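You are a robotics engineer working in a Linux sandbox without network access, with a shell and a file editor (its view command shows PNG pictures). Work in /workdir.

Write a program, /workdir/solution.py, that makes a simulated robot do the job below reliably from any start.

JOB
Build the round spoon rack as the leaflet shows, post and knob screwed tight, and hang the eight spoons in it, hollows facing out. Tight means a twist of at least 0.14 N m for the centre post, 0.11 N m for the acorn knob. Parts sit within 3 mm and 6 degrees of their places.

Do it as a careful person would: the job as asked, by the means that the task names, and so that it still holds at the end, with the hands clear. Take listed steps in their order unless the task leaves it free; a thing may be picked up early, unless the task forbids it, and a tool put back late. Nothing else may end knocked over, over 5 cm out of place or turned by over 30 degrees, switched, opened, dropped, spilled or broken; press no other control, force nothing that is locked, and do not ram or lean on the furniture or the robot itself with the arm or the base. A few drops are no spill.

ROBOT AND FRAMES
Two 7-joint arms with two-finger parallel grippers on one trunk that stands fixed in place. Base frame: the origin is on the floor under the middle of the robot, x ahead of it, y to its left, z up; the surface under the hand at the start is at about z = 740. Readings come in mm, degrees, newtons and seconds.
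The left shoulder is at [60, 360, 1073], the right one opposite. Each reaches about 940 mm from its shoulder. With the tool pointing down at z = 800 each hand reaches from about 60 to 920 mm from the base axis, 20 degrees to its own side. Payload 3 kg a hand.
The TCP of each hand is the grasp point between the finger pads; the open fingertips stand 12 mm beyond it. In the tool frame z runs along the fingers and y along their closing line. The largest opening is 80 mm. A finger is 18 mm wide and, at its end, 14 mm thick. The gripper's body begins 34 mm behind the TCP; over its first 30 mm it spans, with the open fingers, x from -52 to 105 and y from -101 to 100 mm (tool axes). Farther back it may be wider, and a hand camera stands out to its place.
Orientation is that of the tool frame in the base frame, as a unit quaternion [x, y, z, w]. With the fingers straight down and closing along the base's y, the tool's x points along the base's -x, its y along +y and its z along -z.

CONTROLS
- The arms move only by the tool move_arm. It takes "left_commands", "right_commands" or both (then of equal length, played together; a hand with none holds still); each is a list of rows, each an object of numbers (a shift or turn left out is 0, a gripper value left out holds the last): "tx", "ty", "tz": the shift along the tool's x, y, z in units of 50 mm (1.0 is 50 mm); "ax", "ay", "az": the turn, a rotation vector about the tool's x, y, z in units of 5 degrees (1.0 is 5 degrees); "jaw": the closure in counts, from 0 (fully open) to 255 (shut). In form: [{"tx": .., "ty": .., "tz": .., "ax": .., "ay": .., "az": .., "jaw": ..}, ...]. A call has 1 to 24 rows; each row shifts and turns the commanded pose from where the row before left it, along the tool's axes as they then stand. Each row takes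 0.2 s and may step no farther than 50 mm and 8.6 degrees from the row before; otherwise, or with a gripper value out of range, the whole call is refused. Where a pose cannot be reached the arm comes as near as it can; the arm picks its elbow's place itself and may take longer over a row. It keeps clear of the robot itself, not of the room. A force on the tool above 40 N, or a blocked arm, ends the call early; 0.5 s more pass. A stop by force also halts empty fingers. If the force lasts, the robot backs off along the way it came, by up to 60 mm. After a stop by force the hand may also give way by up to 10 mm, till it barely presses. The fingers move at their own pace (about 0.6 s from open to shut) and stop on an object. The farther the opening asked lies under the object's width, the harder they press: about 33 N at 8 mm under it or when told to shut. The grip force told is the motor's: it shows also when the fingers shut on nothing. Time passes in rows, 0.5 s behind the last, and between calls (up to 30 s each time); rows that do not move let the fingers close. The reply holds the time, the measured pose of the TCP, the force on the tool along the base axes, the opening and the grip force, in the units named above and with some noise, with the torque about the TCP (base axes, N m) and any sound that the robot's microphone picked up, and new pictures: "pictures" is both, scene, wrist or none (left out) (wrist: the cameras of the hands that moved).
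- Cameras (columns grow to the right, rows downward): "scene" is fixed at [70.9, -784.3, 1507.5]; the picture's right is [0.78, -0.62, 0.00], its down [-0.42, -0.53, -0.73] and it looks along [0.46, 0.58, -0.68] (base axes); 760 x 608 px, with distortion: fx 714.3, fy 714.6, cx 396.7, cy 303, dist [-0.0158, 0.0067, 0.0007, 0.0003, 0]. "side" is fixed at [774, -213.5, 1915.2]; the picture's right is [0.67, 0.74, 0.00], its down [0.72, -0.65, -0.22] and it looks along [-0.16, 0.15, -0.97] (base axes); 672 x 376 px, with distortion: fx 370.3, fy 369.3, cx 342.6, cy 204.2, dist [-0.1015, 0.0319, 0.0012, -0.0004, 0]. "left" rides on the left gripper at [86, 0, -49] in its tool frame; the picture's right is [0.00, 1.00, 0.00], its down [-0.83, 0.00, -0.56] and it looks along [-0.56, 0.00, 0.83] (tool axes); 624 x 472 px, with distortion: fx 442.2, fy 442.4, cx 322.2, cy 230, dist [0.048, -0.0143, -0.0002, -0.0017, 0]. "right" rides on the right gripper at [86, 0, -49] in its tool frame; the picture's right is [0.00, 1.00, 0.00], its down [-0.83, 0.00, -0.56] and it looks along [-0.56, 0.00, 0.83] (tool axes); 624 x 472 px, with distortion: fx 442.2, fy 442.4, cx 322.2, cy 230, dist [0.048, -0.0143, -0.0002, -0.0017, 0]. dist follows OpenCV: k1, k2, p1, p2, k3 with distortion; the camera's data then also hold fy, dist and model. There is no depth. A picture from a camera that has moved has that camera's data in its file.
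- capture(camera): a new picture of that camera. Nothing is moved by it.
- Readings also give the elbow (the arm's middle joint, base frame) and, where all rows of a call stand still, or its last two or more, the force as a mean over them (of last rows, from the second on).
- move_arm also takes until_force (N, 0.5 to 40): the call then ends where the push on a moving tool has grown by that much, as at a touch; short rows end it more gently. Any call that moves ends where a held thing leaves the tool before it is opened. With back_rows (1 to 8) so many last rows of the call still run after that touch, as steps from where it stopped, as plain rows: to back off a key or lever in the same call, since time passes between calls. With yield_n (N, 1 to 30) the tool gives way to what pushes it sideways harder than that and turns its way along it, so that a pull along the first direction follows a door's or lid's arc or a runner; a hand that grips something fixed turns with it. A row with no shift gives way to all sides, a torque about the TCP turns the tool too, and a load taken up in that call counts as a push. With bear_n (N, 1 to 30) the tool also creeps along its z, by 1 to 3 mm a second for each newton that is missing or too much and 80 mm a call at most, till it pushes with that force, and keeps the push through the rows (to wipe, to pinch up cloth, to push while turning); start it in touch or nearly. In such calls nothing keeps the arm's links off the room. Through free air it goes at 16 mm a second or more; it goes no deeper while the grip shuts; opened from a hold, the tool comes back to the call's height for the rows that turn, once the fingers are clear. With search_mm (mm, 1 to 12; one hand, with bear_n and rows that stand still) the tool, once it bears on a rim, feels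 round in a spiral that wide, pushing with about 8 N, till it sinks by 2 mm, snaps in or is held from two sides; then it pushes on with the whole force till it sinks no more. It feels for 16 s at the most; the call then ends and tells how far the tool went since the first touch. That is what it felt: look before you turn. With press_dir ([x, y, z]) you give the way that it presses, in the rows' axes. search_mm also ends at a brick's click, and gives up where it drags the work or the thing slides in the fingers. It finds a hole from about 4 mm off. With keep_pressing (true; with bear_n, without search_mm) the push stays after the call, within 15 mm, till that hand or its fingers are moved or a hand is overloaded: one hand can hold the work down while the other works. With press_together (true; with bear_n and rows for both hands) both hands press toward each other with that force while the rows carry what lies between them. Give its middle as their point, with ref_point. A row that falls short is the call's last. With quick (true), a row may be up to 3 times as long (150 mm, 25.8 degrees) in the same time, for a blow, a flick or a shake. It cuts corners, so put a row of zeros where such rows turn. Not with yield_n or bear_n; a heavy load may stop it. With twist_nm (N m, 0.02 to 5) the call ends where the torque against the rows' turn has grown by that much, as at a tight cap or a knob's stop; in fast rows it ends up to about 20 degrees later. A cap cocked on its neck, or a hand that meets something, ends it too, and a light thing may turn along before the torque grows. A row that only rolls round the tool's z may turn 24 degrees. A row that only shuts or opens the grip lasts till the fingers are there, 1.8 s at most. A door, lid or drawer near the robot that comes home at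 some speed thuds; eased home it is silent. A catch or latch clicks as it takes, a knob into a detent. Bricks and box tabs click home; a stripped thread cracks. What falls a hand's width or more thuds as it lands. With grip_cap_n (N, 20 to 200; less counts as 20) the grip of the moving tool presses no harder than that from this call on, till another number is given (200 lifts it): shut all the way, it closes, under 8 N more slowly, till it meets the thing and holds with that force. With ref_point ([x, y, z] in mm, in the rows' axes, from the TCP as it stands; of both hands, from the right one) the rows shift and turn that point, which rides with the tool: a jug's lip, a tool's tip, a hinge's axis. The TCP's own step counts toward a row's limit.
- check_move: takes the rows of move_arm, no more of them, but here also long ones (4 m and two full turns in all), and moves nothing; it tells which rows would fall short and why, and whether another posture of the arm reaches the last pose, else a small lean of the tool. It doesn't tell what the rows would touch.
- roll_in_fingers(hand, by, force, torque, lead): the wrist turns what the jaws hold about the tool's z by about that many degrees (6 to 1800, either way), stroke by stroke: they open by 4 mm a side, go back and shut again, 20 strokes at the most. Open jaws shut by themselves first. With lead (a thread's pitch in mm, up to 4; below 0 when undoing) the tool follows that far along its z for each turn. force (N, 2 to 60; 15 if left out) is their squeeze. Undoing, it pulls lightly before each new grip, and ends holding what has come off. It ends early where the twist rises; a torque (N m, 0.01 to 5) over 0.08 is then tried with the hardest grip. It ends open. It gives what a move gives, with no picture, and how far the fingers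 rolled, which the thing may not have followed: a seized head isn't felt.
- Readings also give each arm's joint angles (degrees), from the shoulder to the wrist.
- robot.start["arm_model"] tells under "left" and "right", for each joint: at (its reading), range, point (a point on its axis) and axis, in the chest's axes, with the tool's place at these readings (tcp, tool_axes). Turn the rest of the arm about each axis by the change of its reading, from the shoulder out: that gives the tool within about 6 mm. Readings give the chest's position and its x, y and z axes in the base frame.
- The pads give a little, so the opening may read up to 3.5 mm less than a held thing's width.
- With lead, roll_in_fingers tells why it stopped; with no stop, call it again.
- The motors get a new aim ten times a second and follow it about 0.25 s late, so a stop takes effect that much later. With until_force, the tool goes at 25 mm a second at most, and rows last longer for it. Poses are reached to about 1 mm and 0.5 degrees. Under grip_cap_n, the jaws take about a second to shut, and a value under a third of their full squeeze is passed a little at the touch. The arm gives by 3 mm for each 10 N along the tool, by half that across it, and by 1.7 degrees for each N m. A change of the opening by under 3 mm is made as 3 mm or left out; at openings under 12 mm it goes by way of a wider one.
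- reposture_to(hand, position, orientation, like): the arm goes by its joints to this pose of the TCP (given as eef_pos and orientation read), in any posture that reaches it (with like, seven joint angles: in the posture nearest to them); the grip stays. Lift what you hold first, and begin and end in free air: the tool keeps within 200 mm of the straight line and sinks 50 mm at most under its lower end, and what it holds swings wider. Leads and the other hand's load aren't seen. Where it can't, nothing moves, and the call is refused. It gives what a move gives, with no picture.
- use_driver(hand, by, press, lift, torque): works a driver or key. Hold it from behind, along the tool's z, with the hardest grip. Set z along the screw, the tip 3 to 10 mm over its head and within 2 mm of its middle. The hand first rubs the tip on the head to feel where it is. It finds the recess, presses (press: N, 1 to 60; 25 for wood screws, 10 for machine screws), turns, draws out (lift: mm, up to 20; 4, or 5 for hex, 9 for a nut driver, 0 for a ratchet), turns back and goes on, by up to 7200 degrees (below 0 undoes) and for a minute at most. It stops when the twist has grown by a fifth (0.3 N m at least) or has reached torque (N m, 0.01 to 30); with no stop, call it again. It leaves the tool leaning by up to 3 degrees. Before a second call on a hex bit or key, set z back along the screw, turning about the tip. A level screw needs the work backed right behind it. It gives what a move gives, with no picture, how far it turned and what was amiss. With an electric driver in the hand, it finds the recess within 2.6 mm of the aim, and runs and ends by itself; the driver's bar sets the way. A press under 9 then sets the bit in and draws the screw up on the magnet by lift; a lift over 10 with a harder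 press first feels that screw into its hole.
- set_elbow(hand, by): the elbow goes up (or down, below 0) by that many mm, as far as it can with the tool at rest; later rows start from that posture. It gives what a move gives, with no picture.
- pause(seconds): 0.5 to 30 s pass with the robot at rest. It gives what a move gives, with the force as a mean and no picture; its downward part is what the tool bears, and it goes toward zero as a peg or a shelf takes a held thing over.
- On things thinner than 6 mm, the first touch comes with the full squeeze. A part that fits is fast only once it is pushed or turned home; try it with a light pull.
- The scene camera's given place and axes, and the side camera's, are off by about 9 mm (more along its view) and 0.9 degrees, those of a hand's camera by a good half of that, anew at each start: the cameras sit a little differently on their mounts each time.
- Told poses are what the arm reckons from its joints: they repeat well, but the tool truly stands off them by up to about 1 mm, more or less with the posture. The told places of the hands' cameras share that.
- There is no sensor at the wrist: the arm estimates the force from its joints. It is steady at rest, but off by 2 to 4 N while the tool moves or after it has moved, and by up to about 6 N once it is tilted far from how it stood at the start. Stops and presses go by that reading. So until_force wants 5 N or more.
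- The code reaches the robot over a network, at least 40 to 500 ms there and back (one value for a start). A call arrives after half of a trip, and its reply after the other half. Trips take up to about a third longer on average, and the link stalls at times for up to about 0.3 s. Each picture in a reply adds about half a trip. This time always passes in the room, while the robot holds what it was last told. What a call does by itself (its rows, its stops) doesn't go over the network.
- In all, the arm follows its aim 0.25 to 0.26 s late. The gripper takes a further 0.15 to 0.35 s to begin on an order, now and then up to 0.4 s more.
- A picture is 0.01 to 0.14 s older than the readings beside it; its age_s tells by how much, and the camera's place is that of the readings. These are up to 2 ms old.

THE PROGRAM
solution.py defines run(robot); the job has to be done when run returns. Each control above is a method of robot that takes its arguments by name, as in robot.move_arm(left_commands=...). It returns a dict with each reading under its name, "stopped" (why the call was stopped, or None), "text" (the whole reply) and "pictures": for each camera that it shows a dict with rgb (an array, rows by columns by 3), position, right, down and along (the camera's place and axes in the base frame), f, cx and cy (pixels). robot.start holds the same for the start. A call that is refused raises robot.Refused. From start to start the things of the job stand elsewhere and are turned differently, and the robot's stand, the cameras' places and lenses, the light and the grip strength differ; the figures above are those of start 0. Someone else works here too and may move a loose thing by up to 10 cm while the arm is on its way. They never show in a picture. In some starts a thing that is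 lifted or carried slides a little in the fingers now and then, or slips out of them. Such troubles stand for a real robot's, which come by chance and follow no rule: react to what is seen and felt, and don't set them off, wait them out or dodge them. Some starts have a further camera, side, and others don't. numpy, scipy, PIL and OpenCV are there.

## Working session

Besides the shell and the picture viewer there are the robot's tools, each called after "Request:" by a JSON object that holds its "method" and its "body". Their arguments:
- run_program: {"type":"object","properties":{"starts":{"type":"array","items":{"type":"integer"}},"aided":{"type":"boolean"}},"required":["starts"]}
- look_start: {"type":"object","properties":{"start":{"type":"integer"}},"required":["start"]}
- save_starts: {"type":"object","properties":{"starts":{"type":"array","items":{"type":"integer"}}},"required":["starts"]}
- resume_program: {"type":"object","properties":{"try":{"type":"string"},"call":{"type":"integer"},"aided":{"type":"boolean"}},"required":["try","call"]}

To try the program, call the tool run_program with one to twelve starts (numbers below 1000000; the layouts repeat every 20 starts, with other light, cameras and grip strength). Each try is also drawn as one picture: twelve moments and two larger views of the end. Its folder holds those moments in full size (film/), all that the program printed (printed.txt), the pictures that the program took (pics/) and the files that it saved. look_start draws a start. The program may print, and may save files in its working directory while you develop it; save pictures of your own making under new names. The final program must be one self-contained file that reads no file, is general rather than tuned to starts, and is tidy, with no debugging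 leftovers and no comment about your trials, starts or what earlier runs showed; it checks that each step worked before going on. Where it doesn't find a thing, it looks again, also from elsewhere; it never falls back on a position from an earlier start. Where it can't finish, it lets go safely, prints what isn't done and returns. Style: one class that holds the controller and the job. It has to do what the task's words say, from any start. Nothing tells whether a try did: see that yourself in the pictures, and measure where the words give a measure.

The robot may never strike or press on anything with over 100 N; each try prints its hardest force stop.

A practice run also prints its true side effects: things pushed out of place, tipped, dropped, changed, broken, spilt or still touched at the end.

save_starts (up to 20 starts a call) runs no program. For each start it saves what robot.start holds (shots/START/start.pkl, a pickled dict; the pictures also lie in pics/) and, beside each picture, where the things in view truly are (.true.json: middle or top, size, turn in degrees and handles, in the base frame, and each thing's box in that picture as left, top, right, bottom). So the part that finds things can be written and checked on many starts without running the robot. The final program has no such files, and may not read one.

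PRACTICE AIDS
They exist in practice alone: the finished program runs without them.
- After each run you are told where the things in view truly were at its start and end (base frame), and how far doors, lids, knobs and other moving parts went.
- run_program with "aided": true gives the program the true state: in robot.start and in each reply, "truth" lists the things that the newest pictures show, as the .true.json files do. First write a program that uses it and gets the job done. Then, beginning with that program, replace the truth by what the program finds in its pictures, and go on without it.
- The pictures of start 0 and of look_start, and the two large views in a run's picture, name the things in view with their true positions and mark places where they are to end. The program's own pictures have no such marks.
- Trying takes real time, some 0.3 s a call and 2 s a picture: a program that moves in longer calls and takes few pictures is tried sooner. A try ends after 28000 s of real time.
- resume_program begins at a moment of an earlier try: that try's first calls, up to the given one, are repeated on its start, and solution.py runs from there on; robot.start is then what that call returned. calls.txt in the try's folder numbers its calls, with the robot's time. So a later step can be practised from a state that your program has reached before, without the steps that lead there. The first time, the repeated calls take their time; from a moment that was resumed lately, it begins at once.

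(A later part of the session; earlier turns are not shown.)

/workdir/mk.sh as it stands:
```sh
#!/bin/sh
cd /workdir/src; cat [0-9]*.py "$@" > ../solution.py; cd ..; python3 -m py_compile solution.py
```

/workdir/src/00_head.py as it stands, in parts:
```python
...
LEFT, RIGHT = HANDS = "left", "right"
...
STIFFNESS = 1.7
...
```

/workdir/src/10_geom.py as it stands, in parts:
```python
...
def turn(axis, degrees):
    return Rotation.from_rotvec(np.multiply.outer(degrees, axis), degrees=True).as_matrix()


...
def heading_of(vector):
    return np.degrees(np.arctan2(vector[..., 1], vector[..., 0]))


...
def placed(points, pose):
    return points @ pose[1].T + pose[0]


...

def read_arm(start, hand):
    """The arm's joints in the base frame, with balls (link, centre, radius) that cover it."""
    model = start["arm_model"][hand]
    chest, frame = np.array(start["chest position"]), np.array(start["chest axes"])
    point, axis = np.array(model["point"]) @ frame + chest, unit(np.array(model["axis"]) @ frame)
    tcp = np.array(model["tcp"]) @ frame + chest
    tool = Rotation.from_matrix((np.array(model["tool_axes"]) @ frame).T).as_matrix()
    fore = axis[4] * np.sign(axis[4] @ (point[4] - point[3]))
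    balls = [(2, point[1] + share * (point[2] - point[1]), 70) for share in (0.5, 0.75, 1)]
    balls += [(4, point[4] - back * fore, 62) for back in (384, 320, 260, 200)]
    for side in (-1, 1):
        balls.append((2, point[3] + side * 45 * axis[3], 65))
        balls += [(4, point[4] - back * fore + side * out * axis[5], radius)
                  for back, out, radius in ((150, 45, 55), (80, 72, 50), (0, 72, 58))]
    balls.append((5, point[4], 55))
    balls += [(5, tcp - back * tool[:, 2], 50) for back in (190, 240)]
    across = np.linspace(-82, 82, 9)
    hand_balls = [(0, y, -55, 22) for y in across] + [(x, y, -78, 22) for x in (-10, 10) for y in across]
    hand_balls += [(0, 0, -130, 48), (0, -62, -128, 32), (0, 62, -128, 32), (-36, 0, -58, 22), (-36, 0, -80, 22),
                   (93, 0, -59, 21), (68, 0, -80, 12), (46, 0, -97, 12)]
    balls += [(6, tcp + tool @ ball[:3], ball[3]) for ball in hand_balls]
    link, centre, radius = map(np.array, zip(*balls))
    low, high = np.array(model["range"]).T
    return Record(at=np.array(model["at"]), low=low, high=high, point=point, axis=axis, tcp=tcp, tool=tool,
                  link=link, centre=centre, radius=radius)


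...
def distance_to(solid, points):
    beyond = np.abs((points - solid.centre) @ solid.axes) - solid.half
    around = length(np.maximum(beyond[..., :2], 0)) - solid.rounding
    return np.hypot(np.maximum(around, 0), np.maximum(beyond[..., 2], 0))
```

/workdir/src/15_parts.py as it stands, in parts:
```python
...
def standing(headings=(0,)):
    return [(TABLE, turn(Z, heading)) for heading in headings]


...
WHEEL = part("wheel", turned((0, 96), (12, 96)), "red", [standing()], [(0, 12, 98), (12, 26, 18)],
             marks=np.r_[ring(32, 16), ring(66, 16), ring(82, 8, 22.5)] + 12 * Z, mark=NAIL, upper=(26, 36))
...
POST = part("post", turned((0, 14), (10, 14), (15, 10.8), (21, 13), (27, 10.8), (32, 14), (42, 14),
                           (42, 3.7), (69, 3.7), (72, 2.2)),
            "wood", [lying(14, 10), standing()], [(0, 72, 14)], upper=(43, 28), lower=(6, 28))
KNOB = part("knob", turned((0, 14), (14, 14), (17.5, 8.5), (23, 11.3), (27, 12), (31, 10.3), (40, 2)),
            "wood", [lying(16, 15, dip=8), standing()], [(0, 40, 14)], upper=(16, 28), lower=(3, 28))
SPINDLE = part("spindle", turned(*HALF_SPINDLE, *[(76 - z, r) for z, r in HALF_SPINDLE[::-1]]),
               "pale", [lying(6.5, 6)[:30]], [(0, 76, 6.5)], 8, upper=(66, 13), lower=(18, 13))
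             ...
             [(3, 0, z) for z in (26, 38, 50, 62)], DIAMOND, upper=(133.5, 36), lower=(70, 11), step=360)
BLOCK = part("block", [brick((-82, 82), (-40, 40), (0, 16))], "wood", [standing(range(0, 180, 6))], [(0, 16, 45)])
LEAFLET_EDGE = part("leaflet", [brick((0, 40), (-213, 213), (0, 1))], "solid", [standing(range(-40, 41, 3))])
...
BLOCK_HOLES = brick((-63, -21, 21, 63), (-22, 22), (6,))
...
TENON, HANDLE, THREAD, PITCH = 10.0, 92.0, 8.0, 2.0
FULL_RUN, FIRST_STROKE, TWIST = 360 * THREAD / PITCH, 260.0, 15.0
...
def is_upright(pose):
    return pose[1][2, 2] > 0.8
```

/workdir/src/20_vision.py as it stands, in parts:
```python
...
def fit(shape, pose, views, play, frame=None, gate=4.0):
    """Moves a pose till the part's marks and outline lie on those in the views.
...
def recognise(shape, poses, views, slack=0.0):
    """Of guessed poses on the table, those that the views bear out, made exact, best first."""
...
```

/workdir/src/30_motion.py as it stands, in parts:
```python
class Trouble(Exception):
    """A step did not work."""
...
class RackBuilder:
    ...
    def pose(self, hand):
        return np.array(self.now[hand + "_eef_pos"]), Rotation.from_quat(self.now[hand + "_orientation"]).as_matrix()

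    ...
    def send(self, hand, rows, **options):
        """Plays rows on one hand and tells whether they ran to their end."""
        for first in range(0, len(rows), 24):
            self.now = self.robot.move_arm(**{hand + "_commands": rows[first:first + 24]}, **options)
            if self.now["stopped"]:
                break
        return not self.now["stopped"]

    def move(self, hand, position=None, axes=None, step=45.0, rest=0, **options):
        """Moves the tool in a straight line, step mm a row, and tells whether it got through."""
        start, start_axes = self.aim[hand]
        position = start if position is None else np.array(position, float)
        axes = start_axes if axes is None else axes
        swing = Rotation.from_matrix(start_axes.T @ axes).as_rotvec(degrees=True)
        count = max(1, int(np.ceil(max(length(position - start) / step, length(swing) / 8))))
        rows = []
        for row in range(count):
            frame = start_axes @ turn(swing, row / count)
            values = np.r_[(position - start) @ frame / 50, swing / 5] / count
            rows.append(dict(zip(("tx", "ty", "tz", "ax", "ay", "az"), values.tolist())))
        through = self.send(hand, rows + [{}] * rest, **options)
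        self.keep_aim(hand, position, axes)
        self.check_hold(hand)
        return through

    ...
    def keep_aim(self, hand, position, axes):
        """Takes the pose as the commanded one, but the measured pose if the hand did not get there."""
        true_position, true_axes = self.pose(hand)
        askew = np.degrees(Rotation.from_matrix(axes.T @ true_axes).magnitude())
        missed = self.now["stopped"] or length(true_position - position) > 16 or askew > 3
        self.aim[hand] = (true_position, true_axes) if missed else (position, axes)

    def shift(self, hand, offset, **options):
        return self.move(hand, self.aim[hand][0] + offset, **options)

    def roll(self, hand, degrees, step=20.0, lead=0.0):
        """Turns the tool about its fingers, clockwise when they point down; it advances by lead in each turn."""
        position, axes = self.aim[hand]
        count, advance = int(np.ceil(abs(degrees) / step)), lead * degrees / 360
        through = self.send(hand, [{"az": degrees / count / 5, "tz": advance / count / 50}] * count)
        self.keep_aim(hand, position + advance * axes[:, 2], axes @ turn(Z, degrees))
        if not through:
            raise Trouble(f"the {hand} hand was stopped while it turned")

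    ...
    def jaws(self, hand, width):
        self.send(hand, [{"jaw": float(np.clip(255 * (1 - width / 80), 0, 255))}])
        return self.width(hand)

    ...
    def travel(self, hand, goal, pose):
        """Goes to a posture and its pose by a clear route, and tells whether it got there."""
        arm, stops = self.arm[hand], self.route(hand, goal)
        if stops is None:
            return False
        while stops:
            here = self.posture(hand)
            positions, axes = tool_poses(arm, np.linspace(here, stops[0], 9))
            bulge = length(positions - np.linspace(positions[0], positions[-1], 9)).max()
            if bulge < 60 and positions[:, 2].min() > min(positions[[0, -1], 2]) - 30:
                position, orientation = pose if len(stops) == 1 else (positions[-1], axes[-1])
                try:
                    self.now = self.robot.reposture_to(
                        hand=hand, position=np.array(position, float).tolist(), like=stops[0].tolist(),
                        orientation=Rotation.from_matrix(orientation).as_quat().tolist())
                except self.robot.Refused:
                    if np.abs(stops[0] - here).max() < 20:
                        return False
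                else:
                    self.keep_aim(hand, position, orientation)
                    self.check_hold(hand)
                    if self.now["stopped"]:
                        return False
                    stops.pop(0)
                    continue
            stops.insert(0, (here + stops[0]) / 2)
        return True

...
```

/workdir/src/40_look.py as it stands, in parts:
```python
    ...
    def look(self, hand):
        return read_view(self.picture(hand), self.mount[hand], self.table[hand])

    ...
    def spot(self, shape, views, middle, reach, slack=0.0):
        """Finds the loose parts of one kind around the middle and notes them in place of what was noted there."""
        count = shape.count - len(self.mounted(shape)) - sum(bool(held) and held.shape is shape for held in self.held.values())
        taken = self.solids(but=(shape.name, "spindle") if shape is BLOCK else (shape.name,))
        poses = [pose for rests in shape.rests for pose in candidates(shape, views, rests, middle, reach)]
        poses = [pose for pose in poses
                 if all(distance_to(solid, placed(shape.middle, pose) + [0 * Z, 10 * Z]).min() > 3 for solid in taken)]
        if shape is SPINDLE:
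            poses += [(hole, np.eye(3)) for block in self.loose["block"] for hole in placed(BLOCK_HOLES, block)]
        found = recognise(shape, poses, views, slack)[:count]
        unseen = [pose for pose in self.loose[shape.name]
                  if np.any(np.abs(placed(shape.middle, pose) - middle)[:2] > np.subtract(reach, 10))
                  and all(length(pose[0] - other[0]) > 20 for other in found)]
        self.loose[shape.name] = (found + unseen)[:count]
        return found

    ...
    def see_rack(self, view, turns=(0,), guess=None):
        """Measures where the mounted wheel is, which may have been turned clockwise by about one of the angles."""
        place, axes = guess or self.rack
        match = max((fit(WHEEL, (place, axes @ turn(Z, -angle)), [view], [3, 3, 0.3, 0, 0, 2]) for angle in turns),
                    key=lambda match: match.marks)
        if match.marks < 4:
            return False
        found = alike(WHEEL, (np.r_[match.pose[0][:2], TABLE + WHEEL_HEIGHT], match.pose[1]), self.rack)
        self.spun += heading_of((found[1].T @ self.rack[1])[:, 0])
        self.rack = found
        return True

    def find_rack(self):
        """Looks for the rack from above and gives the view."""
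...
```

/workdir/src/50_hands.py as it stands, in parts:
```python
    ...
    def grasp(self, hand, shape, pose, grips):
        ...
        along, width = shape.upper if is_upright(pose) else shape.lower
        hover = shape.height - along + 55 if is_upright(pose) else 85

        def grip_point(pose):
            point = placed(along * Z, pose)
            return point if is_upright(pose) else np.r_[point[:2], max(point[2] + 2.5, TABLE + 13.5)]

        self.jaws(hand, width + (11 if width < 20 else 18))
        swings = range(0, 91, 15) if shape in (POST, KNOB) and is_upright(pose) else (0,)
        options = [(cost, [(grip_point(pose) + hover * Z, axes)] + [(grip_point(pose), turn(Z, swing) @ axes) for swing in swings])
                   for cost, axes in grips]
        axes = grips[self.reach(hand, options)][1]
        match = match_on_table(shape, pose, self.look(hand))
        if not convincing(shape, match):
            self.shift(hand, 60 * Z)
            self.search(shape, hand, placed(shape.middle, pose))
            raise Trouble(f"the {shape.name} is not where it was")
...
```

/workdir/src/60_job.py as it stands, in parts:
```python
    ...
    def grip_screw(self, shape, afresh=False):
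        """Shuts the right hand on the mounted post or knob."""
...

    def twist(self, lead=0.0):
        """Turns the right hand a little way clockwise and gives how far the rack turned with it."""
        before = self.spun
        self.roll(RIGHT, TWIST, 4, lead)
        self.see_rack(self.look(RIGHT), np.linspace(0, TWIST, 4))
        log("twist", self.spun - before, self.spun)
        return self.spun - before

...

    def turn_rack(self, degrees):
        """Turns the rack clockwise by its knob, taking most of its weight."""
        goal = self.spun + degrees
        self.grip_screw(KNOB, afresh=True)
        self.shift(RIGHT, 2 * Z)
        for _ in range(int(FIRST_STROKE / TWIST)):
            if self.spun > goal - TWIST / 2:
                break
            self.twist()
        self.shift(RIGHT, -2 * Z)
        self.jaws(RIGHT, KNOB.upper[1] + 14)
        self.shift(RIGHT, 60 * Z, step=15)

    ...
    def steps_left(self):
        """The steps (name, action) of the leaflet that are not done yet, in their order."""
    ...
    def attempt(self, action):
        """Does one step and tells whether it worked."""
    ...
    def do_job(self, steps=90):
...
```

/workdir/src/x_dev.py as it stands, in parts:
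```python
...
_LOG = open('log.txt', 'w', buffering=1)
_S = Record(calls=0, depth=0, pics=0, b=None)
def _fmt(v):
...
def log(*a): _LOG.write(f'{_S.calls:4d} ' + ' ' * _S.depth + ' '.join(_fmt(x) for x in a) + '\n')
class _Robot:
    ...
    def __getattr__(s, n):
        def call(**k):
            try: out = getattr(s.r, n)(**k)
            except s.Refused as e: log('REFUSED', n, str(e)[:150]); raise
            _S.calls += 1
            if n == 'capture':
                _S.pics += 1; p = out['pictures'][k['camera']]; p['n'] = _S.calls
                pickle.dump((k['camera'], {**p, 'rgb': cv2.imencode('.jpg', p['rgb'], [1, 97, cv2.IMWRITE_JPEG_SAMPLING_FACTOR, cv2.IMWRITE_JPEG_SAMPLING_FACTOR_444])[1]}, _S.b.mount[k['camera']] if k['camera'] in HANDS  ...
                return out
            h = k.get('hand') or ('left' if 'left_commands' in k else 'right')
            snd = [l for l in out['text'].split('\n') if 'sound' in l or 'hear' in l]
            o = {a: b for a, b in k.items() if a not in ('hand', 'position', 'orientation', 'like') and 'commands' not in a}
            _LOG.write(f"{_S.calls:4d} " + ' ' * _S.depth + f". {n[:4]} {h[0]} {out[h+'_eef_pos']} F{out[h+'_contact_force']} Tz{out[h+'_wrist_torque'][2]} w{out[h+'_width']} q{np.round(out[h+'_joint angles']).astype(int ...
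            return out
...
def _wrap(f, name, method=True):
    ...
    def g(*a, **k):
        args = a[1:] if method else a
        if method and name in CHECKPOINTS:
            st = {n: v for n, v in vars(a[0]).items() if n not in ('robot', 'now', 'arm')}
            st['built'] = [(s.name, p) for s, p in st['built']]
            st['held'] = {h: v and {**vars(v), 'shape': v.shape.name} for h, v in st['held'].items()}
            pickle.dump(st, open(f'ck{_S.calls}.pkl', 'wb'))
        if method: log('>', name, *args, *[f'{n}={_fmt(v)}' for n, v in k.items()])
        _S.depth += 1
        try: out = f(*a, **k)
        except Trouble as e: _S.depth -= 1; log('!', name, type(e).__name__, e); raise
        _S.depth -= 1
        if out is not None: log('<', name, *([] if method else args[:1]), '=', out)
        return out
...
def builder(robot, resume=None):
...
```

```bash
cd /workdir && python3 - <<'EOF'
import re
def sub(f,a,b,n=1):
    s=open(f).read(); assert s.count(a)>=1,(f,a); open(f,'w').write(s.replace(a,b) if n==0 else s.replace(a,b,n))
open('ed.py','w').write('''def sub(f,a,b):
    f='/workdir/src/'+[g for g in __import__('os').listdir('/workdir/src') if g.startswith(f)][0]
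    s=open(f).read(); assert s.count(a)==1,(f,s.count(a),a); open(f,'w').write(s.replace(a,b))
def between(f,a,b,new):
    f='/workdir/src/'+[g for g in __import__('os').listdir('/workdir/src') if g.startswith(f)][0]
    s=open(f).read(); assert s.count(a)==1,(f,s.count(a),a); i=s.index(a); j=s.index(b,i+1) if b else len(s); open(f,'w').write(s[:i]+new+s[j:])
''')
exec(open('ed.py').read())
sub('10','''def read_arm(start, hand):''','''def rows_of(steps):
    """Rows for steps (shift, turn) in the tool frame, cut to tenths so that no rounding error piles up."""
    steps = np.diff(np.round(np.cumsum(steps, 0), 1), axis=0, prepend=0) / [50, 50, 50, 5, 5, 5]
    return [dict(zip(("tx", "ty", "tz", "ax", "ay", "az"), step)) for step in steps.tolist()]


def read_arm(start, hand):''')
between('30','''        rows = []
        for row in range(count):''','''        self.keep_aim(hand, position, axes)
        self.check_hold''','''        steps = [np.r_[(position - start) @ start_axes @ turn(swing, row / count), swing] / count for row in range(count)]
        through = self.send(hand, rows_of(steps) + [{}] * rest, **options)
''')
sub('30','''self.send(hand, [{"az": degrees / count / 5, "tz": advance / count / 50}] * count)''','''self.send(hand, rows_of([np.r_[advance * Z, degrees * Z] / count] * count))''')
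sub('15','''[standing(range(0, 180, 6))], [(0, 16, 45)])''','''[standing(range(0, 180, 6))], [(0, 82, 45)])''')
between('40','''        poses = [pose for pose in poses
                 if all(distance_to''','''        unseen = ''','''        poses = [pose for pose in poses if all(
            distance_to(solid, placed(shape.middle, pose) + [0 * Z, 10 * Z]).min() > (14 if shape is SPINDLE else 3)
            for solid in taken)]
        stored = [(hole, np.eye(3)) for block in self.loose["block"] for hole in placed(BLOCK_HOLES, block)]
        found = recognise(shape, stored * (shape is SPINDLE), views)
        found = (found + recognise(shape, poses * (len(found) < count), views, slack))[:count]
''')
sub('50','''swings = range(0, 91, 15) if shape in (POST, KNOB) and is_upright(pose) else (0,)''','''swings = range(0, 91, 15) if shape.name in ("post", "knob") and is_upright(pose) else (0,)''')
between('60','''    def twist(self''','''    def turn_rack''','''    def twist(self):
        """Turns the right hand a little way clockwise and tells whether the rack turned with it."""
        before = self.spun
        self.roll(RIGHT, TWIST, 4)
        self.see_rack(self.look(RIGHT), np.linspace(0, TWIST, 4))
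        log("twist", self.spun - before, self.spun)
        return self.spun - before > TWIST / 2

    def press(self, force):
        """Presses down on what the right hand holds, or takes the push off it."""
        self.move(RIGHT, np.r_[self.aim[RIGHT][0][:2], self.pose(RIGHT)[0][2] - force / STIFFNESS], rest=1)

    def tighten(self, shape):
        """Runs the post or the knob down and twists it hard, with a push that keeps the foot from slipping.

        The thread is at its stop when the rack, not pushed, turns with the hand.
        """
        name, width = shape.name, shape.upper[1]
        self.grip_screw(shape, afresh=True)
        while (stroke := min(240, FULL_RUN - 10 - self.driven[name])) > 1:
            self.press(5)
            self.roll(RIGHT, stroke, 12, PITCH)
            self.driven[name] += stroke
            self.press(0)
            self.jaws(RIGHT, width + 12)
            self.roll(RIGHT, -stroke)
            self.see_rack(self.look(RIGHT), (0, 5, 10, 15))
            self.grip_screw(shape)
        at_stop = False
        for _ in range(4):
            self.press(11)
            for _ in range(3):
                self.twist()
            self.press(0)
            was_at_stop, at_stop = at_stop, self.twist()
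            if was_at_stop and at_stop:
                self.tight.append(name)
                break
        self.jaws(RIGHT, width + 14)
        self.shift(RIGHT, 60 * Z, step=15)
        self.find_rack()
        if name not in self.tight:
            raise Trouble(f"the {name} is not tight yet")

''')
EOF
cat > src/x3.py <<'EOF'
def run(robot):
    b=builder(robot)
    b.do_job(7)
EOF
./mk.sh x_dev.py x3.py
```

```text
(no output)
```

Request:
{"method": "run_program", "body": {"starts": [0]}}

```text
start 0: the program ran to its end; ended at 513 s after 335 calls; force stops 0; side effects: none; picture: runs/030_start0/film.png
truly, at the start (base frame, mm): spoon rack foot middle [692.0, -95.0, 819.0], turned 74.0 degrees; large spoon wheel middle [703.0, -312.0, 753.0], turned -96.0 degrees; small crown wheel middle [563.0, -565.0, 751.0], turned 16.0 degrees; boxwood spindle middle [498.0, -210.0, 784.0], turned -99.0 degrees; boxwood spindle middle [491.0, -252.0, 784.0], turned -99.0 degrees; boxwood spindle middle [484.0, -293.0, 784.0], turned -99.0 degrees; boxwood spindle middle [478.0, -335.0, 784.0], turned -99.0 degrees; boxwood spindle middle [541.0, -218.0, 784.0], turned -99.0 degrees; boxwood spindle middle [535.0, -259.0, 784.0], turned -99.0 degrees; boxwood spindle middle [528.0, -300.0, 784.0], turned -99.0 degrees; boxwood spindle middle [521.0, -342.0, 784.0], turned -99.0 degrees; boxwood spoon middle [529.0, 280.0, 756.0], turned -81.0 degrees; boxwood spoon middle [538.0, 223.0, 756.0], turned -81.0 degrees; boxwood spoon middle [547.0, 165.0, 756.0], turned -81.0 degrees; boxwood spoon middle [555.0, 108.0, 756.0], turned -81.0 degrees; boxwood spoon middle [853.0, 296.0, 756.0], turned -127.0 degrees
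truly, at the end (base frame, mm): spoon rack foot middle [698.0, -97.0, 819.0], turned 110.0 degrees; large spoon wheel middle [698.0, -97.0, 878.0], turned -54.0 degrees; small crown wheel middle [563.0, -565.0, 751.0], turned 16.0 degrees; boxwood spindle middle [498.0, -211.0, 784.0], turned -99.0 degrees; boxwood spindle middle [491.0, -252.0, 784.0], turned -99.0 degrees; boxwood spindle middle [746.0, -86.0, 905.0], turned 91.0 degrees; boxwood spindle middle [541.0, -218.0, 784.0], turned -99.0 degrees; boxwood spindle middle [535.0, -259.0, 784.0], turned -99.0 degrees; boxwood spindle middle [528.0, -301.0, 784.0], turned -99.0 degrees; boxwood spindle middle [521.0, -342.0, 784.0], turned -99.0 degrees; boxwood spoon middle [529.0, 280.0, 756.0], turned -81.0 degrees; boxwood spoon middle [538.0, 223.0, 756.0], turned -81.0 degrees; boxwood spoon middle [547.0, 165.0, 756.0], turned -81.0 degrees; boxwood spoon middle [555.0, 108.0, 756.0], turned -81.0 degrees; boxwood spoon middle [853.0, 296.0, 756.0], turned -127.0 degrees; boxwood spoon middle [818.0, 250.0, 756.0], turned -127.0 degrees
the post is not tight yet
Not done: set the spindles
Not done: press the crown on
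Not done: start the knob
Not done: tighten the knob
Not done: hang the spoons
Not done: turn the rack back
```

```bash
cd /workdir; cat > lg.sh <<'EOF'
#!/bin/sh
# lg.sh RUN FROM TO [regex]
sed -E "s/ t[0-9.]+ / /; s/\{'until_force': ([0-9.]+)\}/uf\1/; s/, /,/g; s/ +/ /g; s/\. move //" /workdir/runs/$1*/log.txt | awk -v a=$2 -v b=$3 '$1>=a && $1<=b' | grep -E "${4:-.}" | cut -c1-${W:-130}
EOF
chmod +x lg.sh; ./lg.sh 030 170 340 'twist|attempt|!|top|gap|lower =|insert|see_load ='
```

```text
 209 twist -0.03 5.61
 211 twist 4.36 9.96
 213 twist 13.54 23.51
 216 twist -7.11 16.39
 219 twist -8.42 7.97
 221 twist -7.83 0.14
 223 twist -8.15 -8.01
 226 twist -7.10 -15.11
 229 twist -7.80 -22.91
 231 twist 14.57 -8.34
 233 twist 14.40 6.06
 236 twist -7.10 -1.04
 239 twist -8.07 -9.11
 241 twist 14.79 5.68
 243 twist 14.02 19.70
 246 twist 15.50 35.20
 250 ! tighten Trouble the post is not tight yet
 250 < attempt = False
 250 > attempt <lambda>
 259 twist 4.24 39.49
 261 twist 13.20 52.69
 263 twist 13.34 66.03
 266 twist 15.40 81.43
 269 twist 13.17 94.60
 271 twist -8.78 85.82
 273 twist -8.93 76.89
 276 twist 15.52 92.41
 280 < attempt = True
 280 > attempt mount_spindle
 293 < see_load = {pose=([742.7,-122.4,897.7],<x150.6 z[0.7,-0.4,57.3]>) marks=0 outline=0.87 worth=0.87}
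 293 > insert ([741.6,-122.1,867.0],<x-53.1 z[0.0,0.0,57.3]>) 149.37 10.00 20 [0.0,0.0,0.0]
 297 r [740.3,-121.0,939.1] F[0.7,3.5,-0.2] Tz0.06 w11.7 q[15,38,5,83,-5,59,-127] uf8 STOP stopped in row 3 (right hand): the forc
 298 r [740.6,-121.0,937.0] F[0.4,3.3,-1.6] Tz0.15 w11.7 q[15,38,6,83,-5,59,-127] uf8 STOP stopped in row 3 (right hand): the forc
 299 r [740.5,-120.9,936.4] F[-0.6,3.2,0.6] Tz0.02 w11.7 q[15,38,6,83,-5,59,-127] uf8 STOP stopped in row 3 (right hand): the forc
 300 < lower = 5.38
 301 r [740.5,-120.4,933.2] F[-1.5,3.9,1.2] Tz0.14 w11.7 q[15,39,6,83,-5,58,-127] uf20 STOP stopped in row 4 (right hand): the for
 302 r [740.3,-120.6,933.1] F[-1.4,3.2,0.8] Tz0.14 w11.7 q[15,38,6,84,-6,58,-127] uf20 STOP stopped in row 3 (right hand): the for
 303 < lower = 2.38
 303 < insert = 2.38
 305 < attempt = True
 305 > attempt mount_spindle
 320 < see_load = {pose=([748.1,-82.9,897.4],<x-166.0 z[1.4,-0.8,57.3]>) marks=0 outline=0.86 worth=0.86}
 320 > insert ([746.6,-84.0,867.0],<x-53.7 z[0.0,0.0,57.3]>) -165.63 10.00 20 [0.0,0.0,0.0]
 324 r [744.7,-84.8,939.7] F[-0.7,3.0,1.6] Tz0.15 w11.8 q[3,44,26,77,-21,63,-161] uf8 STOP stopped in row 3 (right hand): the forc
 325 r [744.9,-84.9,938.6] F[-2.2,3.3,0.4] Tz0.21 w11.8 q[4,44,26,77,-21,63,-161] uf8 STOP stopped in row 3 (right hand): the forc
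 326 r [744.5,-84.8,937.6] F[-2.1,2.9,-1.5] Tz0.21 w11.8 q[3,44,26,78,-22,62,-161] uf8 STOP stopped in row 3 (right hand): the for
 327 r [745.0,-84.7,937.2] F[-0.5,1.7,-0.9] Tz0.22 w11.8 q[3,44,26,77,-22,62,-161] uf8 STOP stopped in row 3 (right hand): the for
 328 < lower = 6.71
 329 r [744.9,-84.6,933.2] F[2.2,1.6,2.8] Tz0.18 w11.8 q[3,44,26,77,-22,62,-161] uf20 STOP stopped in row 4 (right hand): the forc
 330 r [744.3,-85.5,933.4] F[1.7,1.8,3.0] Tz0.05 w11.8 q[3,44,26,78,-22,62,-161] uf20 STOP stopped in row 3 (right hand): the forc
 331 < lower = 2.91
 331 < insert = 2.91
 333 < attempt = True
```

```bash
cd /workdir && python3 - <<'EOF'
exec(open('ed.py').read())
between('40','''        match = max((fit(WHEEL, (place, axes @ turn(Z, -angle))''','''            return False
        found = alike''','''        matches = [fit(WHEEL, (place, axes @ turn(Z, -angle)), [view], [3, 3, 0.3, 0, 0, 2]) for angle in turns]
        match = max((match for match, angle in zip(matches, turns)
                     if abs(heading_of(axes[:, 0] @ match.pose[1]) - angle) < 5), key=lambda match: match.marks, default=None)
        if not match or match.marks < 4:
''')
sub('x_dev','''            try: out = getattr(s.r, n)(**k)
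''','''            t0 = _time.time()
            try: out = getattr(s.r, n)(**k)
''')
sub('x_dev','''            _S.calls += 1
''','''            _S.calls += 1; _S.wall[n] = _S.wall.get(n, 0) + _time.time() - t0
''')
sub('x_dev','''_S = Record(calls=0,''','''_S = Record(wall={}, t0=_time.time(), calls=0,''')
sub('x_dev','''            pickle.dump(st, open(f'ck{_S.calls}.pkl', 'wb'))
''','''            pickle.dump(st, open(f'ck{_S.calls}.pkl', 'wb'))
            log('wall', round(_time.time() - _S.t0), 'cpu', round(_time.process_time()), {a: round(b) for a, b in _S.wall.items()})
''')
open('src/x_dev.py','a').write('''def steps(b, n):
    for _ in range(n):
        if b.steps_left(): b.attempt(b.steps_left()[0][1])
    b.attempt(lambda: None)
''')
EOF
cat > src/x3.py <<'EOF'
def run(robot):
    b=builder(robot,('030_start0',305))
    steps(b,9)
EOF
./mk.sh x_dev.py x3.py
```

```text
(no output)
```

Request:
{"method": "resume_program", "body": {"try": "030_start0", "call": 305}}

```text
start 0: the program ran to its end; ended at 1027 s after 389 calls; force stops 0; side effects: none; picture: runs/031_start0/film.png
truly, at the start (base frame, mm): spoon rack foot middle [692.0, -95.0, 819.0], turned 74.0 degrees; large spoon wheel middle [703.0, -312.0, 753.0], turned -96.0 degrees; small crown wheel middle [563.0, -565.0, 751.0], turned 16.0 degrees; boxwood spindle middle [498.0, -210.0, 784.0], turned -99.0 degrees; boxwood spindle middle [491.0, -252.0, 784.0], turned -99.0 degrees; boxwood spindle middle [484.0, -293.0, 784.0], turned -99.0 degrees; boxwood spindle middle [478.0, -335.0, 784.0], turned -99.0 degrees; boxwood spindle middle [541.0, -218.0, 784.0], turned -99.0 degrees; boxwood spindle middle [535.0, -259.0, 784.0], turned -99.0 degrees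; boxwood spindle middle [528.0, -300.0, 784.0], turned -99.0 degrees; boxwood spindle middle [521.0, -342.0, 784.0], turned -99.0 degrees; boxwood spoon middle [529.0, 280.0, 756.0], turned -81.0 degrees; boxwood spoon middle [538.0, 223.0, 756.0], turned -81.0 degrees; boxwood spoon middle [547.0, 165.0, 756.0], turned -81.0 degrees; boxwood spoon middle [555.0, 108.0, 756.0], turned -81.0 degrees; boxwood spoon middle [853.0, 296.0, 756.0], turned -127.0 degrees
truly, at the end (base frame, mm): spoon rack foot middle [696.0, -98.0, 819.0], turned 110.0 degrees; large spoon wheel middle [695.0, -99.0, 878.0], turned -53.0 degrees; small crown wheel middle [695.0, -98.0, 944.0], turned -8.0 degrees; boxwood spindle middle [683.0, -50.0, 905.0], turned -154.0 degrees; boxwood spindle middle [720.0, -55.0, 905.0], turned 92.0 degrees; boxwood spindle middle [744.0, -86.0, 905.0], turned 93.0 degrees; boxwood spindle middle [739.0, -124.0, 905.0], turned 49.0 degrees; boxwood spindle middle [708.0, -147.0, 905.0], turned 9.0 degrees; boxwood spindle middle [670.0, -142.0, 905.0], turned -39.0 degrees; boxwood spindle middle [647.0, -111.0, 905.0], turned -89.0 degrees; boxwood spindle middle [652.0, -73.0, 905.0], turned -134.0 degrees; boxwood spoon middle [529.0, 280.0, 756.0], turned -81.0 degrees; boxwood spoon middle [538.0, 223.0, 756.0], turned -81.0 degrees; boxwood spoon middle [547.0, 165.0, 756.0], turned -81.0 degrees; boxwood spoon middle [555.0, 108.0, 756.0], turned -81.0 degrees; boxwood spoon middle [853.0, 296.0, 756.0], turned -127.0 degrees
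the crown does not go down over the spindles
```

```bash
cd /workdir; ./lg.sh 031 300 900 'wall|!|spindle [0-9]|insert =|> (mount|straight|start|tigh)'; 
```

```text
 305 wall 499 cpu 1 {}
 305 > mount_spindle
 332 < insert = 2.78
 334 wall 557 cpu 2 {'move_arm': 41,'reposture_to': 15,'capture': 1}
 334 > mount_spindle
 358 < insert = 2.09
 360 wall 608 cpu 3 {'move_arm': 76,'reposture_to': 28,'capture': 3}
 360 > mount_spindle
 385 < insert = 1.07
 387 wall 656 cpu 4 {'move_arm': 113,'reposture_to': 37,'capture': 4}
 387 > mount_spindle
 412 < insert = 2.79
 414 wall 707 cpu 5 {'move_arm': 154,'reposture_to': 44,'capture': 6}
 414 > mount_spindle
 440 < insert = 2.61
 442 wall 761 cpu 6 {'move_arm': 200,'reposture_to': 49,'capture': 7}
 442 > mount_spindle
 464 < insert = 2.78
 466 wall 800 cpu 7 {'move_arm': 231,'reposture_to': 55,'capture': 8}
 466 > mount_spindle
 490 < insert = 2.67
 492 wall 852 cpu 8 {'move_arm': 271,'reposture_to': 65,'capture': 10}
 492 > mount_crown
 494 spindle 0.69 [-0.3,0.8,-0.0]
 494 spindle 0.79 [-1.2,-0.2,-0.0]
 494 spindle 0.80 [-0.5,-0.2,-0.0]
 494 spindle 0.88 [3.3,-1.2,-0.1]
 494 spindle 0.93 [1.8,-0.7,-0.0]
 494 spindle 0.96 [1.7,0.7,-0.0]
 494 spindle 0.85 [3.4,3.9,-0.2]
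 494 spindle 0.71 [-0.4,0.8,-0.0]
 494 > straighten ([19.1,46.2,2.0],<x0.0 z[0.0,0.0,57.3]>) [-0.6,-1.1,0.0]
 507 > straighten ([-46.2,19.1,2.0],<x0.0 z[0.0,0.0,57.3]>) [3.0,1.9,0.0]
 519 > straighten ([-46.2,-19.1,2.0],<x0.0 z[0.0,0.0,57.3]>) [1.7,1.0,0.0]
 532 > straighten ([-19.1,-46.2,2.0],<x0.0 z[0.0,0.0,57.3]>) [0.5,1.8,0.0]
 544 > straighten ([19.1,-46.2,2.0],<x0.0 z[0.0,0.0,57.3]>) [-1.0,5.1,0.0]
 558 spindle 0.67 [-0.2,0.8,-0.0]
 558 spindle 0.78 [0.6,1.1,-0.0]
 558 spindle 0.82 [-0.5,-0.2,-0.0]
 558 spindle 0.86 [0.6,0.7,-0.0]
 558 spindle 0.95 [0.4,0.4,-0.0]
 558 spindle 0.96 [-0.6,-0.3,-0.0]
 558 spindle 0.87 [0.5,-0.8,-0.0]
 558 spindle 0.78 [-0.4,0.7,-0.0]
 558 > straighten ([19.1,46.2,2.0],<x0.0 z[0.0,0.0,57.3]>) [-0.4,1.2,0.0]
 573 spindle 0.75 [-0.2,0.7,-0.0]
 573 spindle 0.83 [1.1,0.2,-0.0]
 573 spindle 0.84 [-0.4,-0.3,-0.0]
 573 spindle 0.88 [0.6,0.7,-0.0]
 573 spindle 0.96 [0.4,0.4,-0.0]
 573 spindle 0.94 [-0.5,-0.3,-0.0]
 573 spindle 0.86 [0.5,-0.8,-0.0]
 573 spindle 0.73 [-0.3,0.7,-0.0]
 597 < insert = 10.20
 598 ! mount_crown Trouble the crown does not go down over the spindles
 598 wall 1062 cpu 27 {'move_arm': 420,'reposture_to': 97,'capture': 17}
 598 > mount_crown
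 607 spindle 0.75 [0.6,1.6,-0.0]
 607 spindle 0.83 [0.0,-0.2,-0.0]
 607 spindle 0.76 [-0.8,-0.3,-0.0]
 607 spindle 0.88 [2.0,1.5,-0.0]
 607 spindle 0.89 [1.6,1.6,-0.0]
 607 spindle 0.96 [0.6,0.7,-0.0]
 607 spindle 0.84 [1.1,-0.1,-0.0]
 607 spindle 0.77 [0.8,1.7,-0.0]
 607 > straighten ([46.2,19.1,2.0],<x0.0 z[0.0,0.0,57.3]>) [-0.9,1.5,0.0]
 619 > straighten ([-46.2,19.1,2.0],<x0.0 z[0.0,0.0,57.3]>) [0.0,2.5,0.0]
 632 > straighten ([-46.2,-19.1,2.0],<x0.0 z[0.0,0.0,57.3]>) [-0.3,2.2,0.0]
 644 > straighten ([19.1,-46.2,2.0],<x0.0 z[0.0,0.0,57.3]>) [0.8,0.8,0.0]
 657 > straighten ([46.2,-19.1,2.0],<x0.0 z[0.0,0.0,57.3]>) [-0.9,1.7,0.0]
 671 spindle 0.70 [0.6,-0.0,-0.0]
 671 spindle 0.79 [0.1,-0.1,-0.0]
 671 spindle 0.81 [-0.6,-0.1,-0.0]
 671 spindle 0.94 [0.1,0.7,-0.0]
 671 spindle 0.93 [0.4,0.4,-0.0]
 671 spindle 0.97 [0.6,0.7,-0.0]
 671 spindle 0.86 [0.2,-0.3,-0.0]
 671 spindle 0.79 [0.6,0.2,-0.0]
 692 < insert = -0.80
 694 wall 1261 cpu 45 {'move_arm': 559,'reposture_to': 131,'capture': 24}
```

View /workdir/runs/031_start0/film.png

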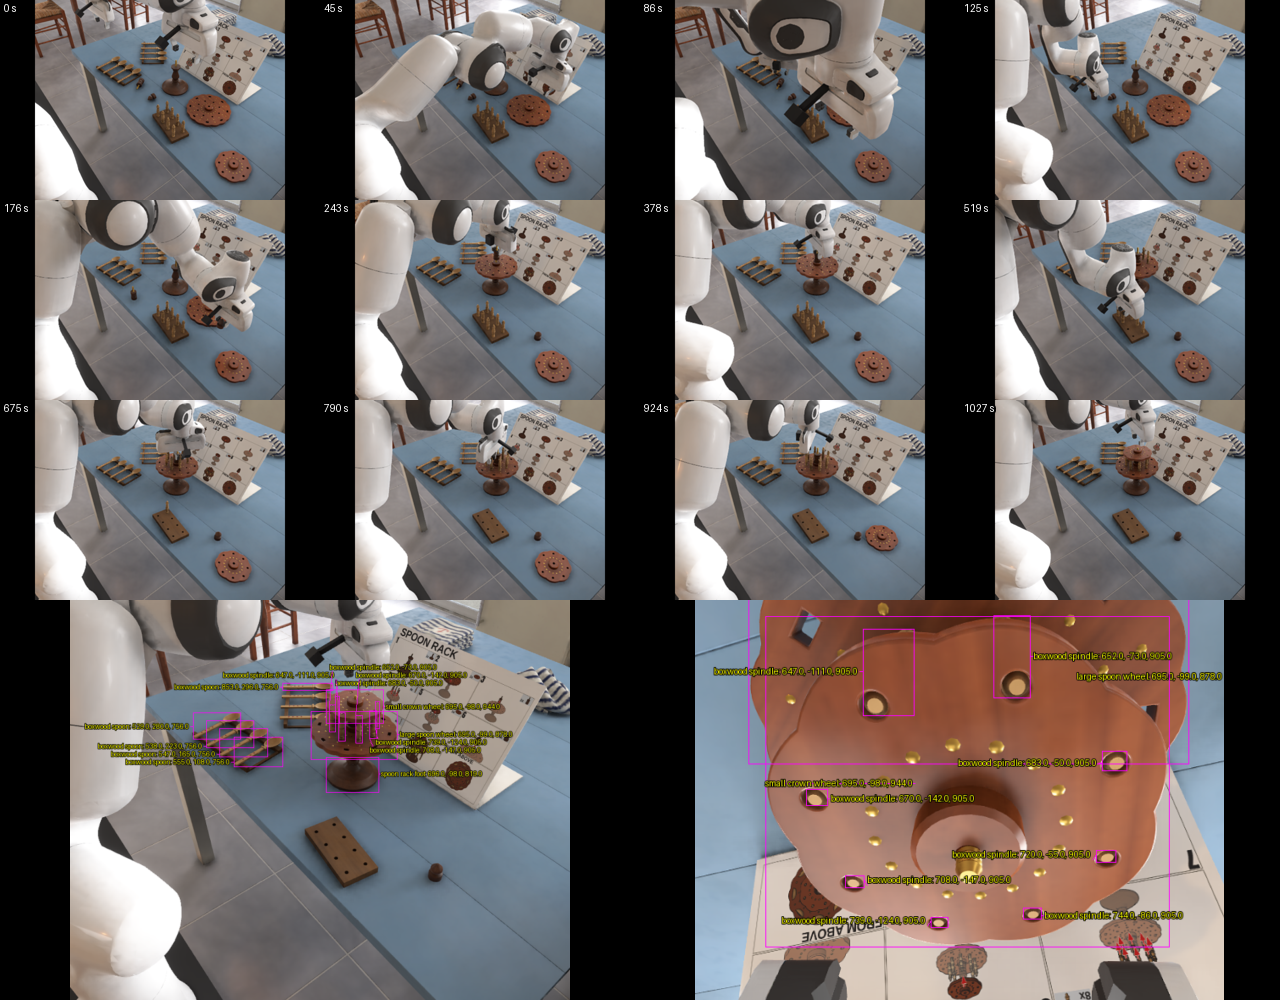

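```bash
cd /workdir && ./lg.sh 031 584 598; echo; ./lg.sh 031 681 694; ls -l --time-style=full-iso runs/023_start10*/{solution.py,film.png} runs/023_start10*/pics/000_scene.png | awk '{print $7,$9}'; nproc
```

```text
 584 r [564.2,-564.6,828.8] F[-1.2,-0.2,-0.4] Tz0.13 w33.0 q[-2,24,-19,128,16,30,-33] 
 584 > come_over ((2.00,([695.8,-98.5,933.0],<x-51.5 z[0.0,0.0,57.3]>),-60),(1.50,([695.8,-98.5,933.0],<x-51.5 z[0.0,0.0,57.3]>),-
 585 . repo r [709.7,-181.7,1043.4] F[-2.7,1.6,-1.5] Tz0.15 w33.0 q[18,24,-4,90,3,67,28] 
 586 . repo r [695.8,-99.0,1021.8] F[-1.4,2.7,0.8] Tz-0.05 w33.0 q[22,27,1,88,0,65,44] 
 586 < come_over = 4
 586 > fit_in ([0.0,0.0,68.0],<x0.0 z[0.0,0.0,57.3]>) 0 30.00 22
 587 r [696.0,-98.7,1005.1] F[-1.1,-0.7,-1.2] Tz-0.03 w33.0 q[22,28,1,89,0,63,44] 
 587 > check_rack
 588 < check_rack = view588
 588 > see_load right view588
 588 < see_load = {pose=([694.4,-97.9,982.5],<x1.1 z[0.4,-0.3,57.3]>) marks=5 outline=0.00 worth=0.50}
 588 > insert ([695.6,-97.8,933.0],<x-51.5 z[0.0,0.0,57.3]>) 0 30.00 22 [0.0,0.0,0.0]
 588 > home_in right [0.0,0.0,23.8] [695.6,-97.8,963.0] <x157.9 z[0.0,0.0,-57.3]> (11,7,3)
 589 r [695.2,-97.8,998.1] F[-1.7,-0.2,3.9] Tz0.03 w33.0 q[22,28,1,90,0,62,44] uf14 
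 590 r [696.1,-98.4,993.5] F[-1.8,0.3,1.3] Tz0.17 w33.0 q[22,28,1,90,0,62,44] uf14 
 591 r [696.1,-97.0,990.0] F[-1.7,1.2,0.9] Tz-0.1 w33.0 q[22,29,1,90,0,61,44] uf14 
 591 < home_in = [695.3,-98.2,986.8]
 591 > lower right [695.3,-98.2,956.8] 8
 592 r [696.4,-97.9,967.2] F[-2.6,1.8,0.0] Tz-0.01 w33.0 q[22,30,1,91,0,58,44] uf8 STOP stopped in row 8 (right hand): the force o
 593 r [696.3,-97.9,967.1] F[-2.6,1.5,-1.0] Tz0.03 w33.0 q[22,30,1,91,0,58,44] uf8 STOP stopped in row 3 (right hand): the force o
 594 r [695.9,-98.4,967.2] F[0.2,2.0,-2.0] Tz0.08 w33.0 q[22,30,1,92,0,58,44] 
 594 < lower = 10.40
 594 > lower right [695.3,-98.2,956.8] 22
 595 r [696.4,-98.2,967.0] F[-2.9,1.4,0.0] Tz0.02 w33.0 q[22,30,1,92,0,58,44] uf22 STOP stopped in row 4 (right hand): the force o
 596 r [696.6,-98.3,966.8] F[-1.6,1.5,1.1] Tz0.1 w33.0 q[22,30,1,92,0,58,44] uf22 STOP stopped in row 5 (right hand): the force on
 597 r [695.1,-98.5,967.0] F[1.8,1.6,0.1] Tz0.16 w33.0 q[22,30,1,92,0,58,44] 
 597 < lower = 10.20
 597 < insert = 10.20
 597 < fit_in = 10.20
 598 r [693.1,-98.1,1021.4] F[0.3,1.8,-1.8] Tz-0.04 w33.0 q[22,27,1,89,0,65,44] 
 598 ! mount_crown Trouble the crown does not go down over the spindles
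 598 > back_off
 598 < attempt = False
 598 wall 1062 cpu 27 {'move_arm': 420,'reposture_to': 97,'capture': 17}
 598 > attempt mount_crown
 598 > mount_crown
 598 > stand right
 598 > put_down right [564.1,-564.6,740.0] ((1.50,740.00,<x-135.0 z[0.0,0.0,57.3]>),(1.00,740.00,<x-90.0 z[0.0,0.0,57.3]>),(0.50,7

 681 r [691.8,-504.1,828.3] F[-1.5,0.9,-0.7] Tz-0.05 w35.0 q[-2,37,-11,105,10,40,-19] 
 681 > come_over ((2.00,([696.1,-98.4,933.0],<x-53.8 z[0.0,0.0,57.3]>),-60),(1.50,([696.1,-98.4,933.0],<x-53.8 z[0.0,0.0,57.3]>),-
 682 . repo r [715.2,-199.3,1027.3] F[-2.1,1.6,1.5] Tz-0.05 w35.0 q[17,24,-4,92,3,64,23] 
 683 . repo r [695.7,-99.1,1021.9] F[-0.9,1.7,-0.7] Tz0.09 w35.0 q[24,27,-2,89,1,64,37] 
 683 < come_over = 4
 683 > fit_in ([0.0,0.0,68.0],<x0.0 z[0.0,0.0,57.3]>) 0 30.00 22
 684 r [695.8,-98.1,1005.2] F[-2.5,1.0,-1.3] Tz0.11 w35.0 q[24,28,-2,90,1,62,37] 
 684 > check_rack
 685 < check_rack = view685
 685 > see_load right view685
 685 < see_load = {pose=([695.1,-97.5,982.6],<x-8.3 z[0.0,-0.4,57.3]>) marks=5 outline=0.00 worth=0.50}
 685 > insert ([695.5,-97.9,933.0],<x-53.9 z[0.0,0.0,57.3]>) 0 30.00 22 [0.0,0.0,0.0]
 685 > home_in right [0.0,-0.0,23.9] [695.5,-97.9,963.0] <x164.5 z[0.3,0.0,-57.3]> (11,7,3)
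 686 r [695.7,-98.2,997.9] F[-1.7,1.9,1.0] Tz0.03 w35.0 q[24,28,-2,90,1,61,37] uf14 
 687 r [695.2,-97.5,994.1] F[-2.8,2.8,1.1] Tz0.08 w35.0 q[24,28,-2,91,1,61,37] uf14 
 688 r [696.0,-97.9,989.7] F[-1.9,4.1,0.1] Tz0.1 w35.0 q[24,28,-2,91,1,60,37] uf14 
 688 < home_in = [694.8,-98.0,986.9]
 688 > lower right [694.8,-98.0,956.9] 8
 689 r [695.5,-98.2,957.4] F[0.0,1.1,1.5] Tz0.07 w35.0 q[24,30,-2,93,1,57,37] uf8 STOP stopped in row 8 (right hand): the force on
 690 r [695.4,-98.2,957.4] F[1.5,0.5,1.1] Tz0.08 w35.0 q[24,30,-2,93,1,56,37] 
 690 < lower = 0.50
 690 > lower right [694.8,-98.0,956.9] 22
 691 r [695.7,-98.2,956.0] F[-2.5,0.4,20.0] Tz0.08 w35.2 q[24,30,-2,93,1,56,37] uf22 
 692 r [695.0,-98.4,956.1] F[2.2,2.9,0.1] Tz0.12 w35.0 q[24,30,-2,93,1,56,37] 
 692 < lower = -0.80
 692 < insert = -0.80
 692 < fit_in = -0.80
 692 > let_go right 50 spare=20
 693 r [694.1,-97.4,955.9] F[-0.6,1.8,0.2] Tz0.15 w55.0 q[24,30,-2,93,1,56,37] 
 694 r [694.4,-97.5,1005.6] F[-0.6,5.0,0.5] Tz-0.03 w55.0 q[24,27,-2,90,1,62,37] 
 694 < attempt = True
 694 wall 1261 cpu 45 {'move_arm': 559,'reposture_to': 131,'capture': 24}
 694 > attempt <lambda>
 694 < attempt = True
00:00:00.000000000 runs/023_start100/film.png
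00:00:00.000000000 runs/023_start100/pics/000_scene.png
06:05:46.117539028 runs/023_start100/solution.py
00:00:00.000000000 runs/023_start102/film.png
00:00:00.000000000 runs/023_start102/pics/000_scene.png
06:05:46.229949969 runs/023_start102/solution.py
00:00:00.000000000 runs/023_start107/film.png
00:00:00.000000000 runs/023_start107/pics/000_scene.png
06:05:45.997565732 runs/023_start107/solution.py
2
```

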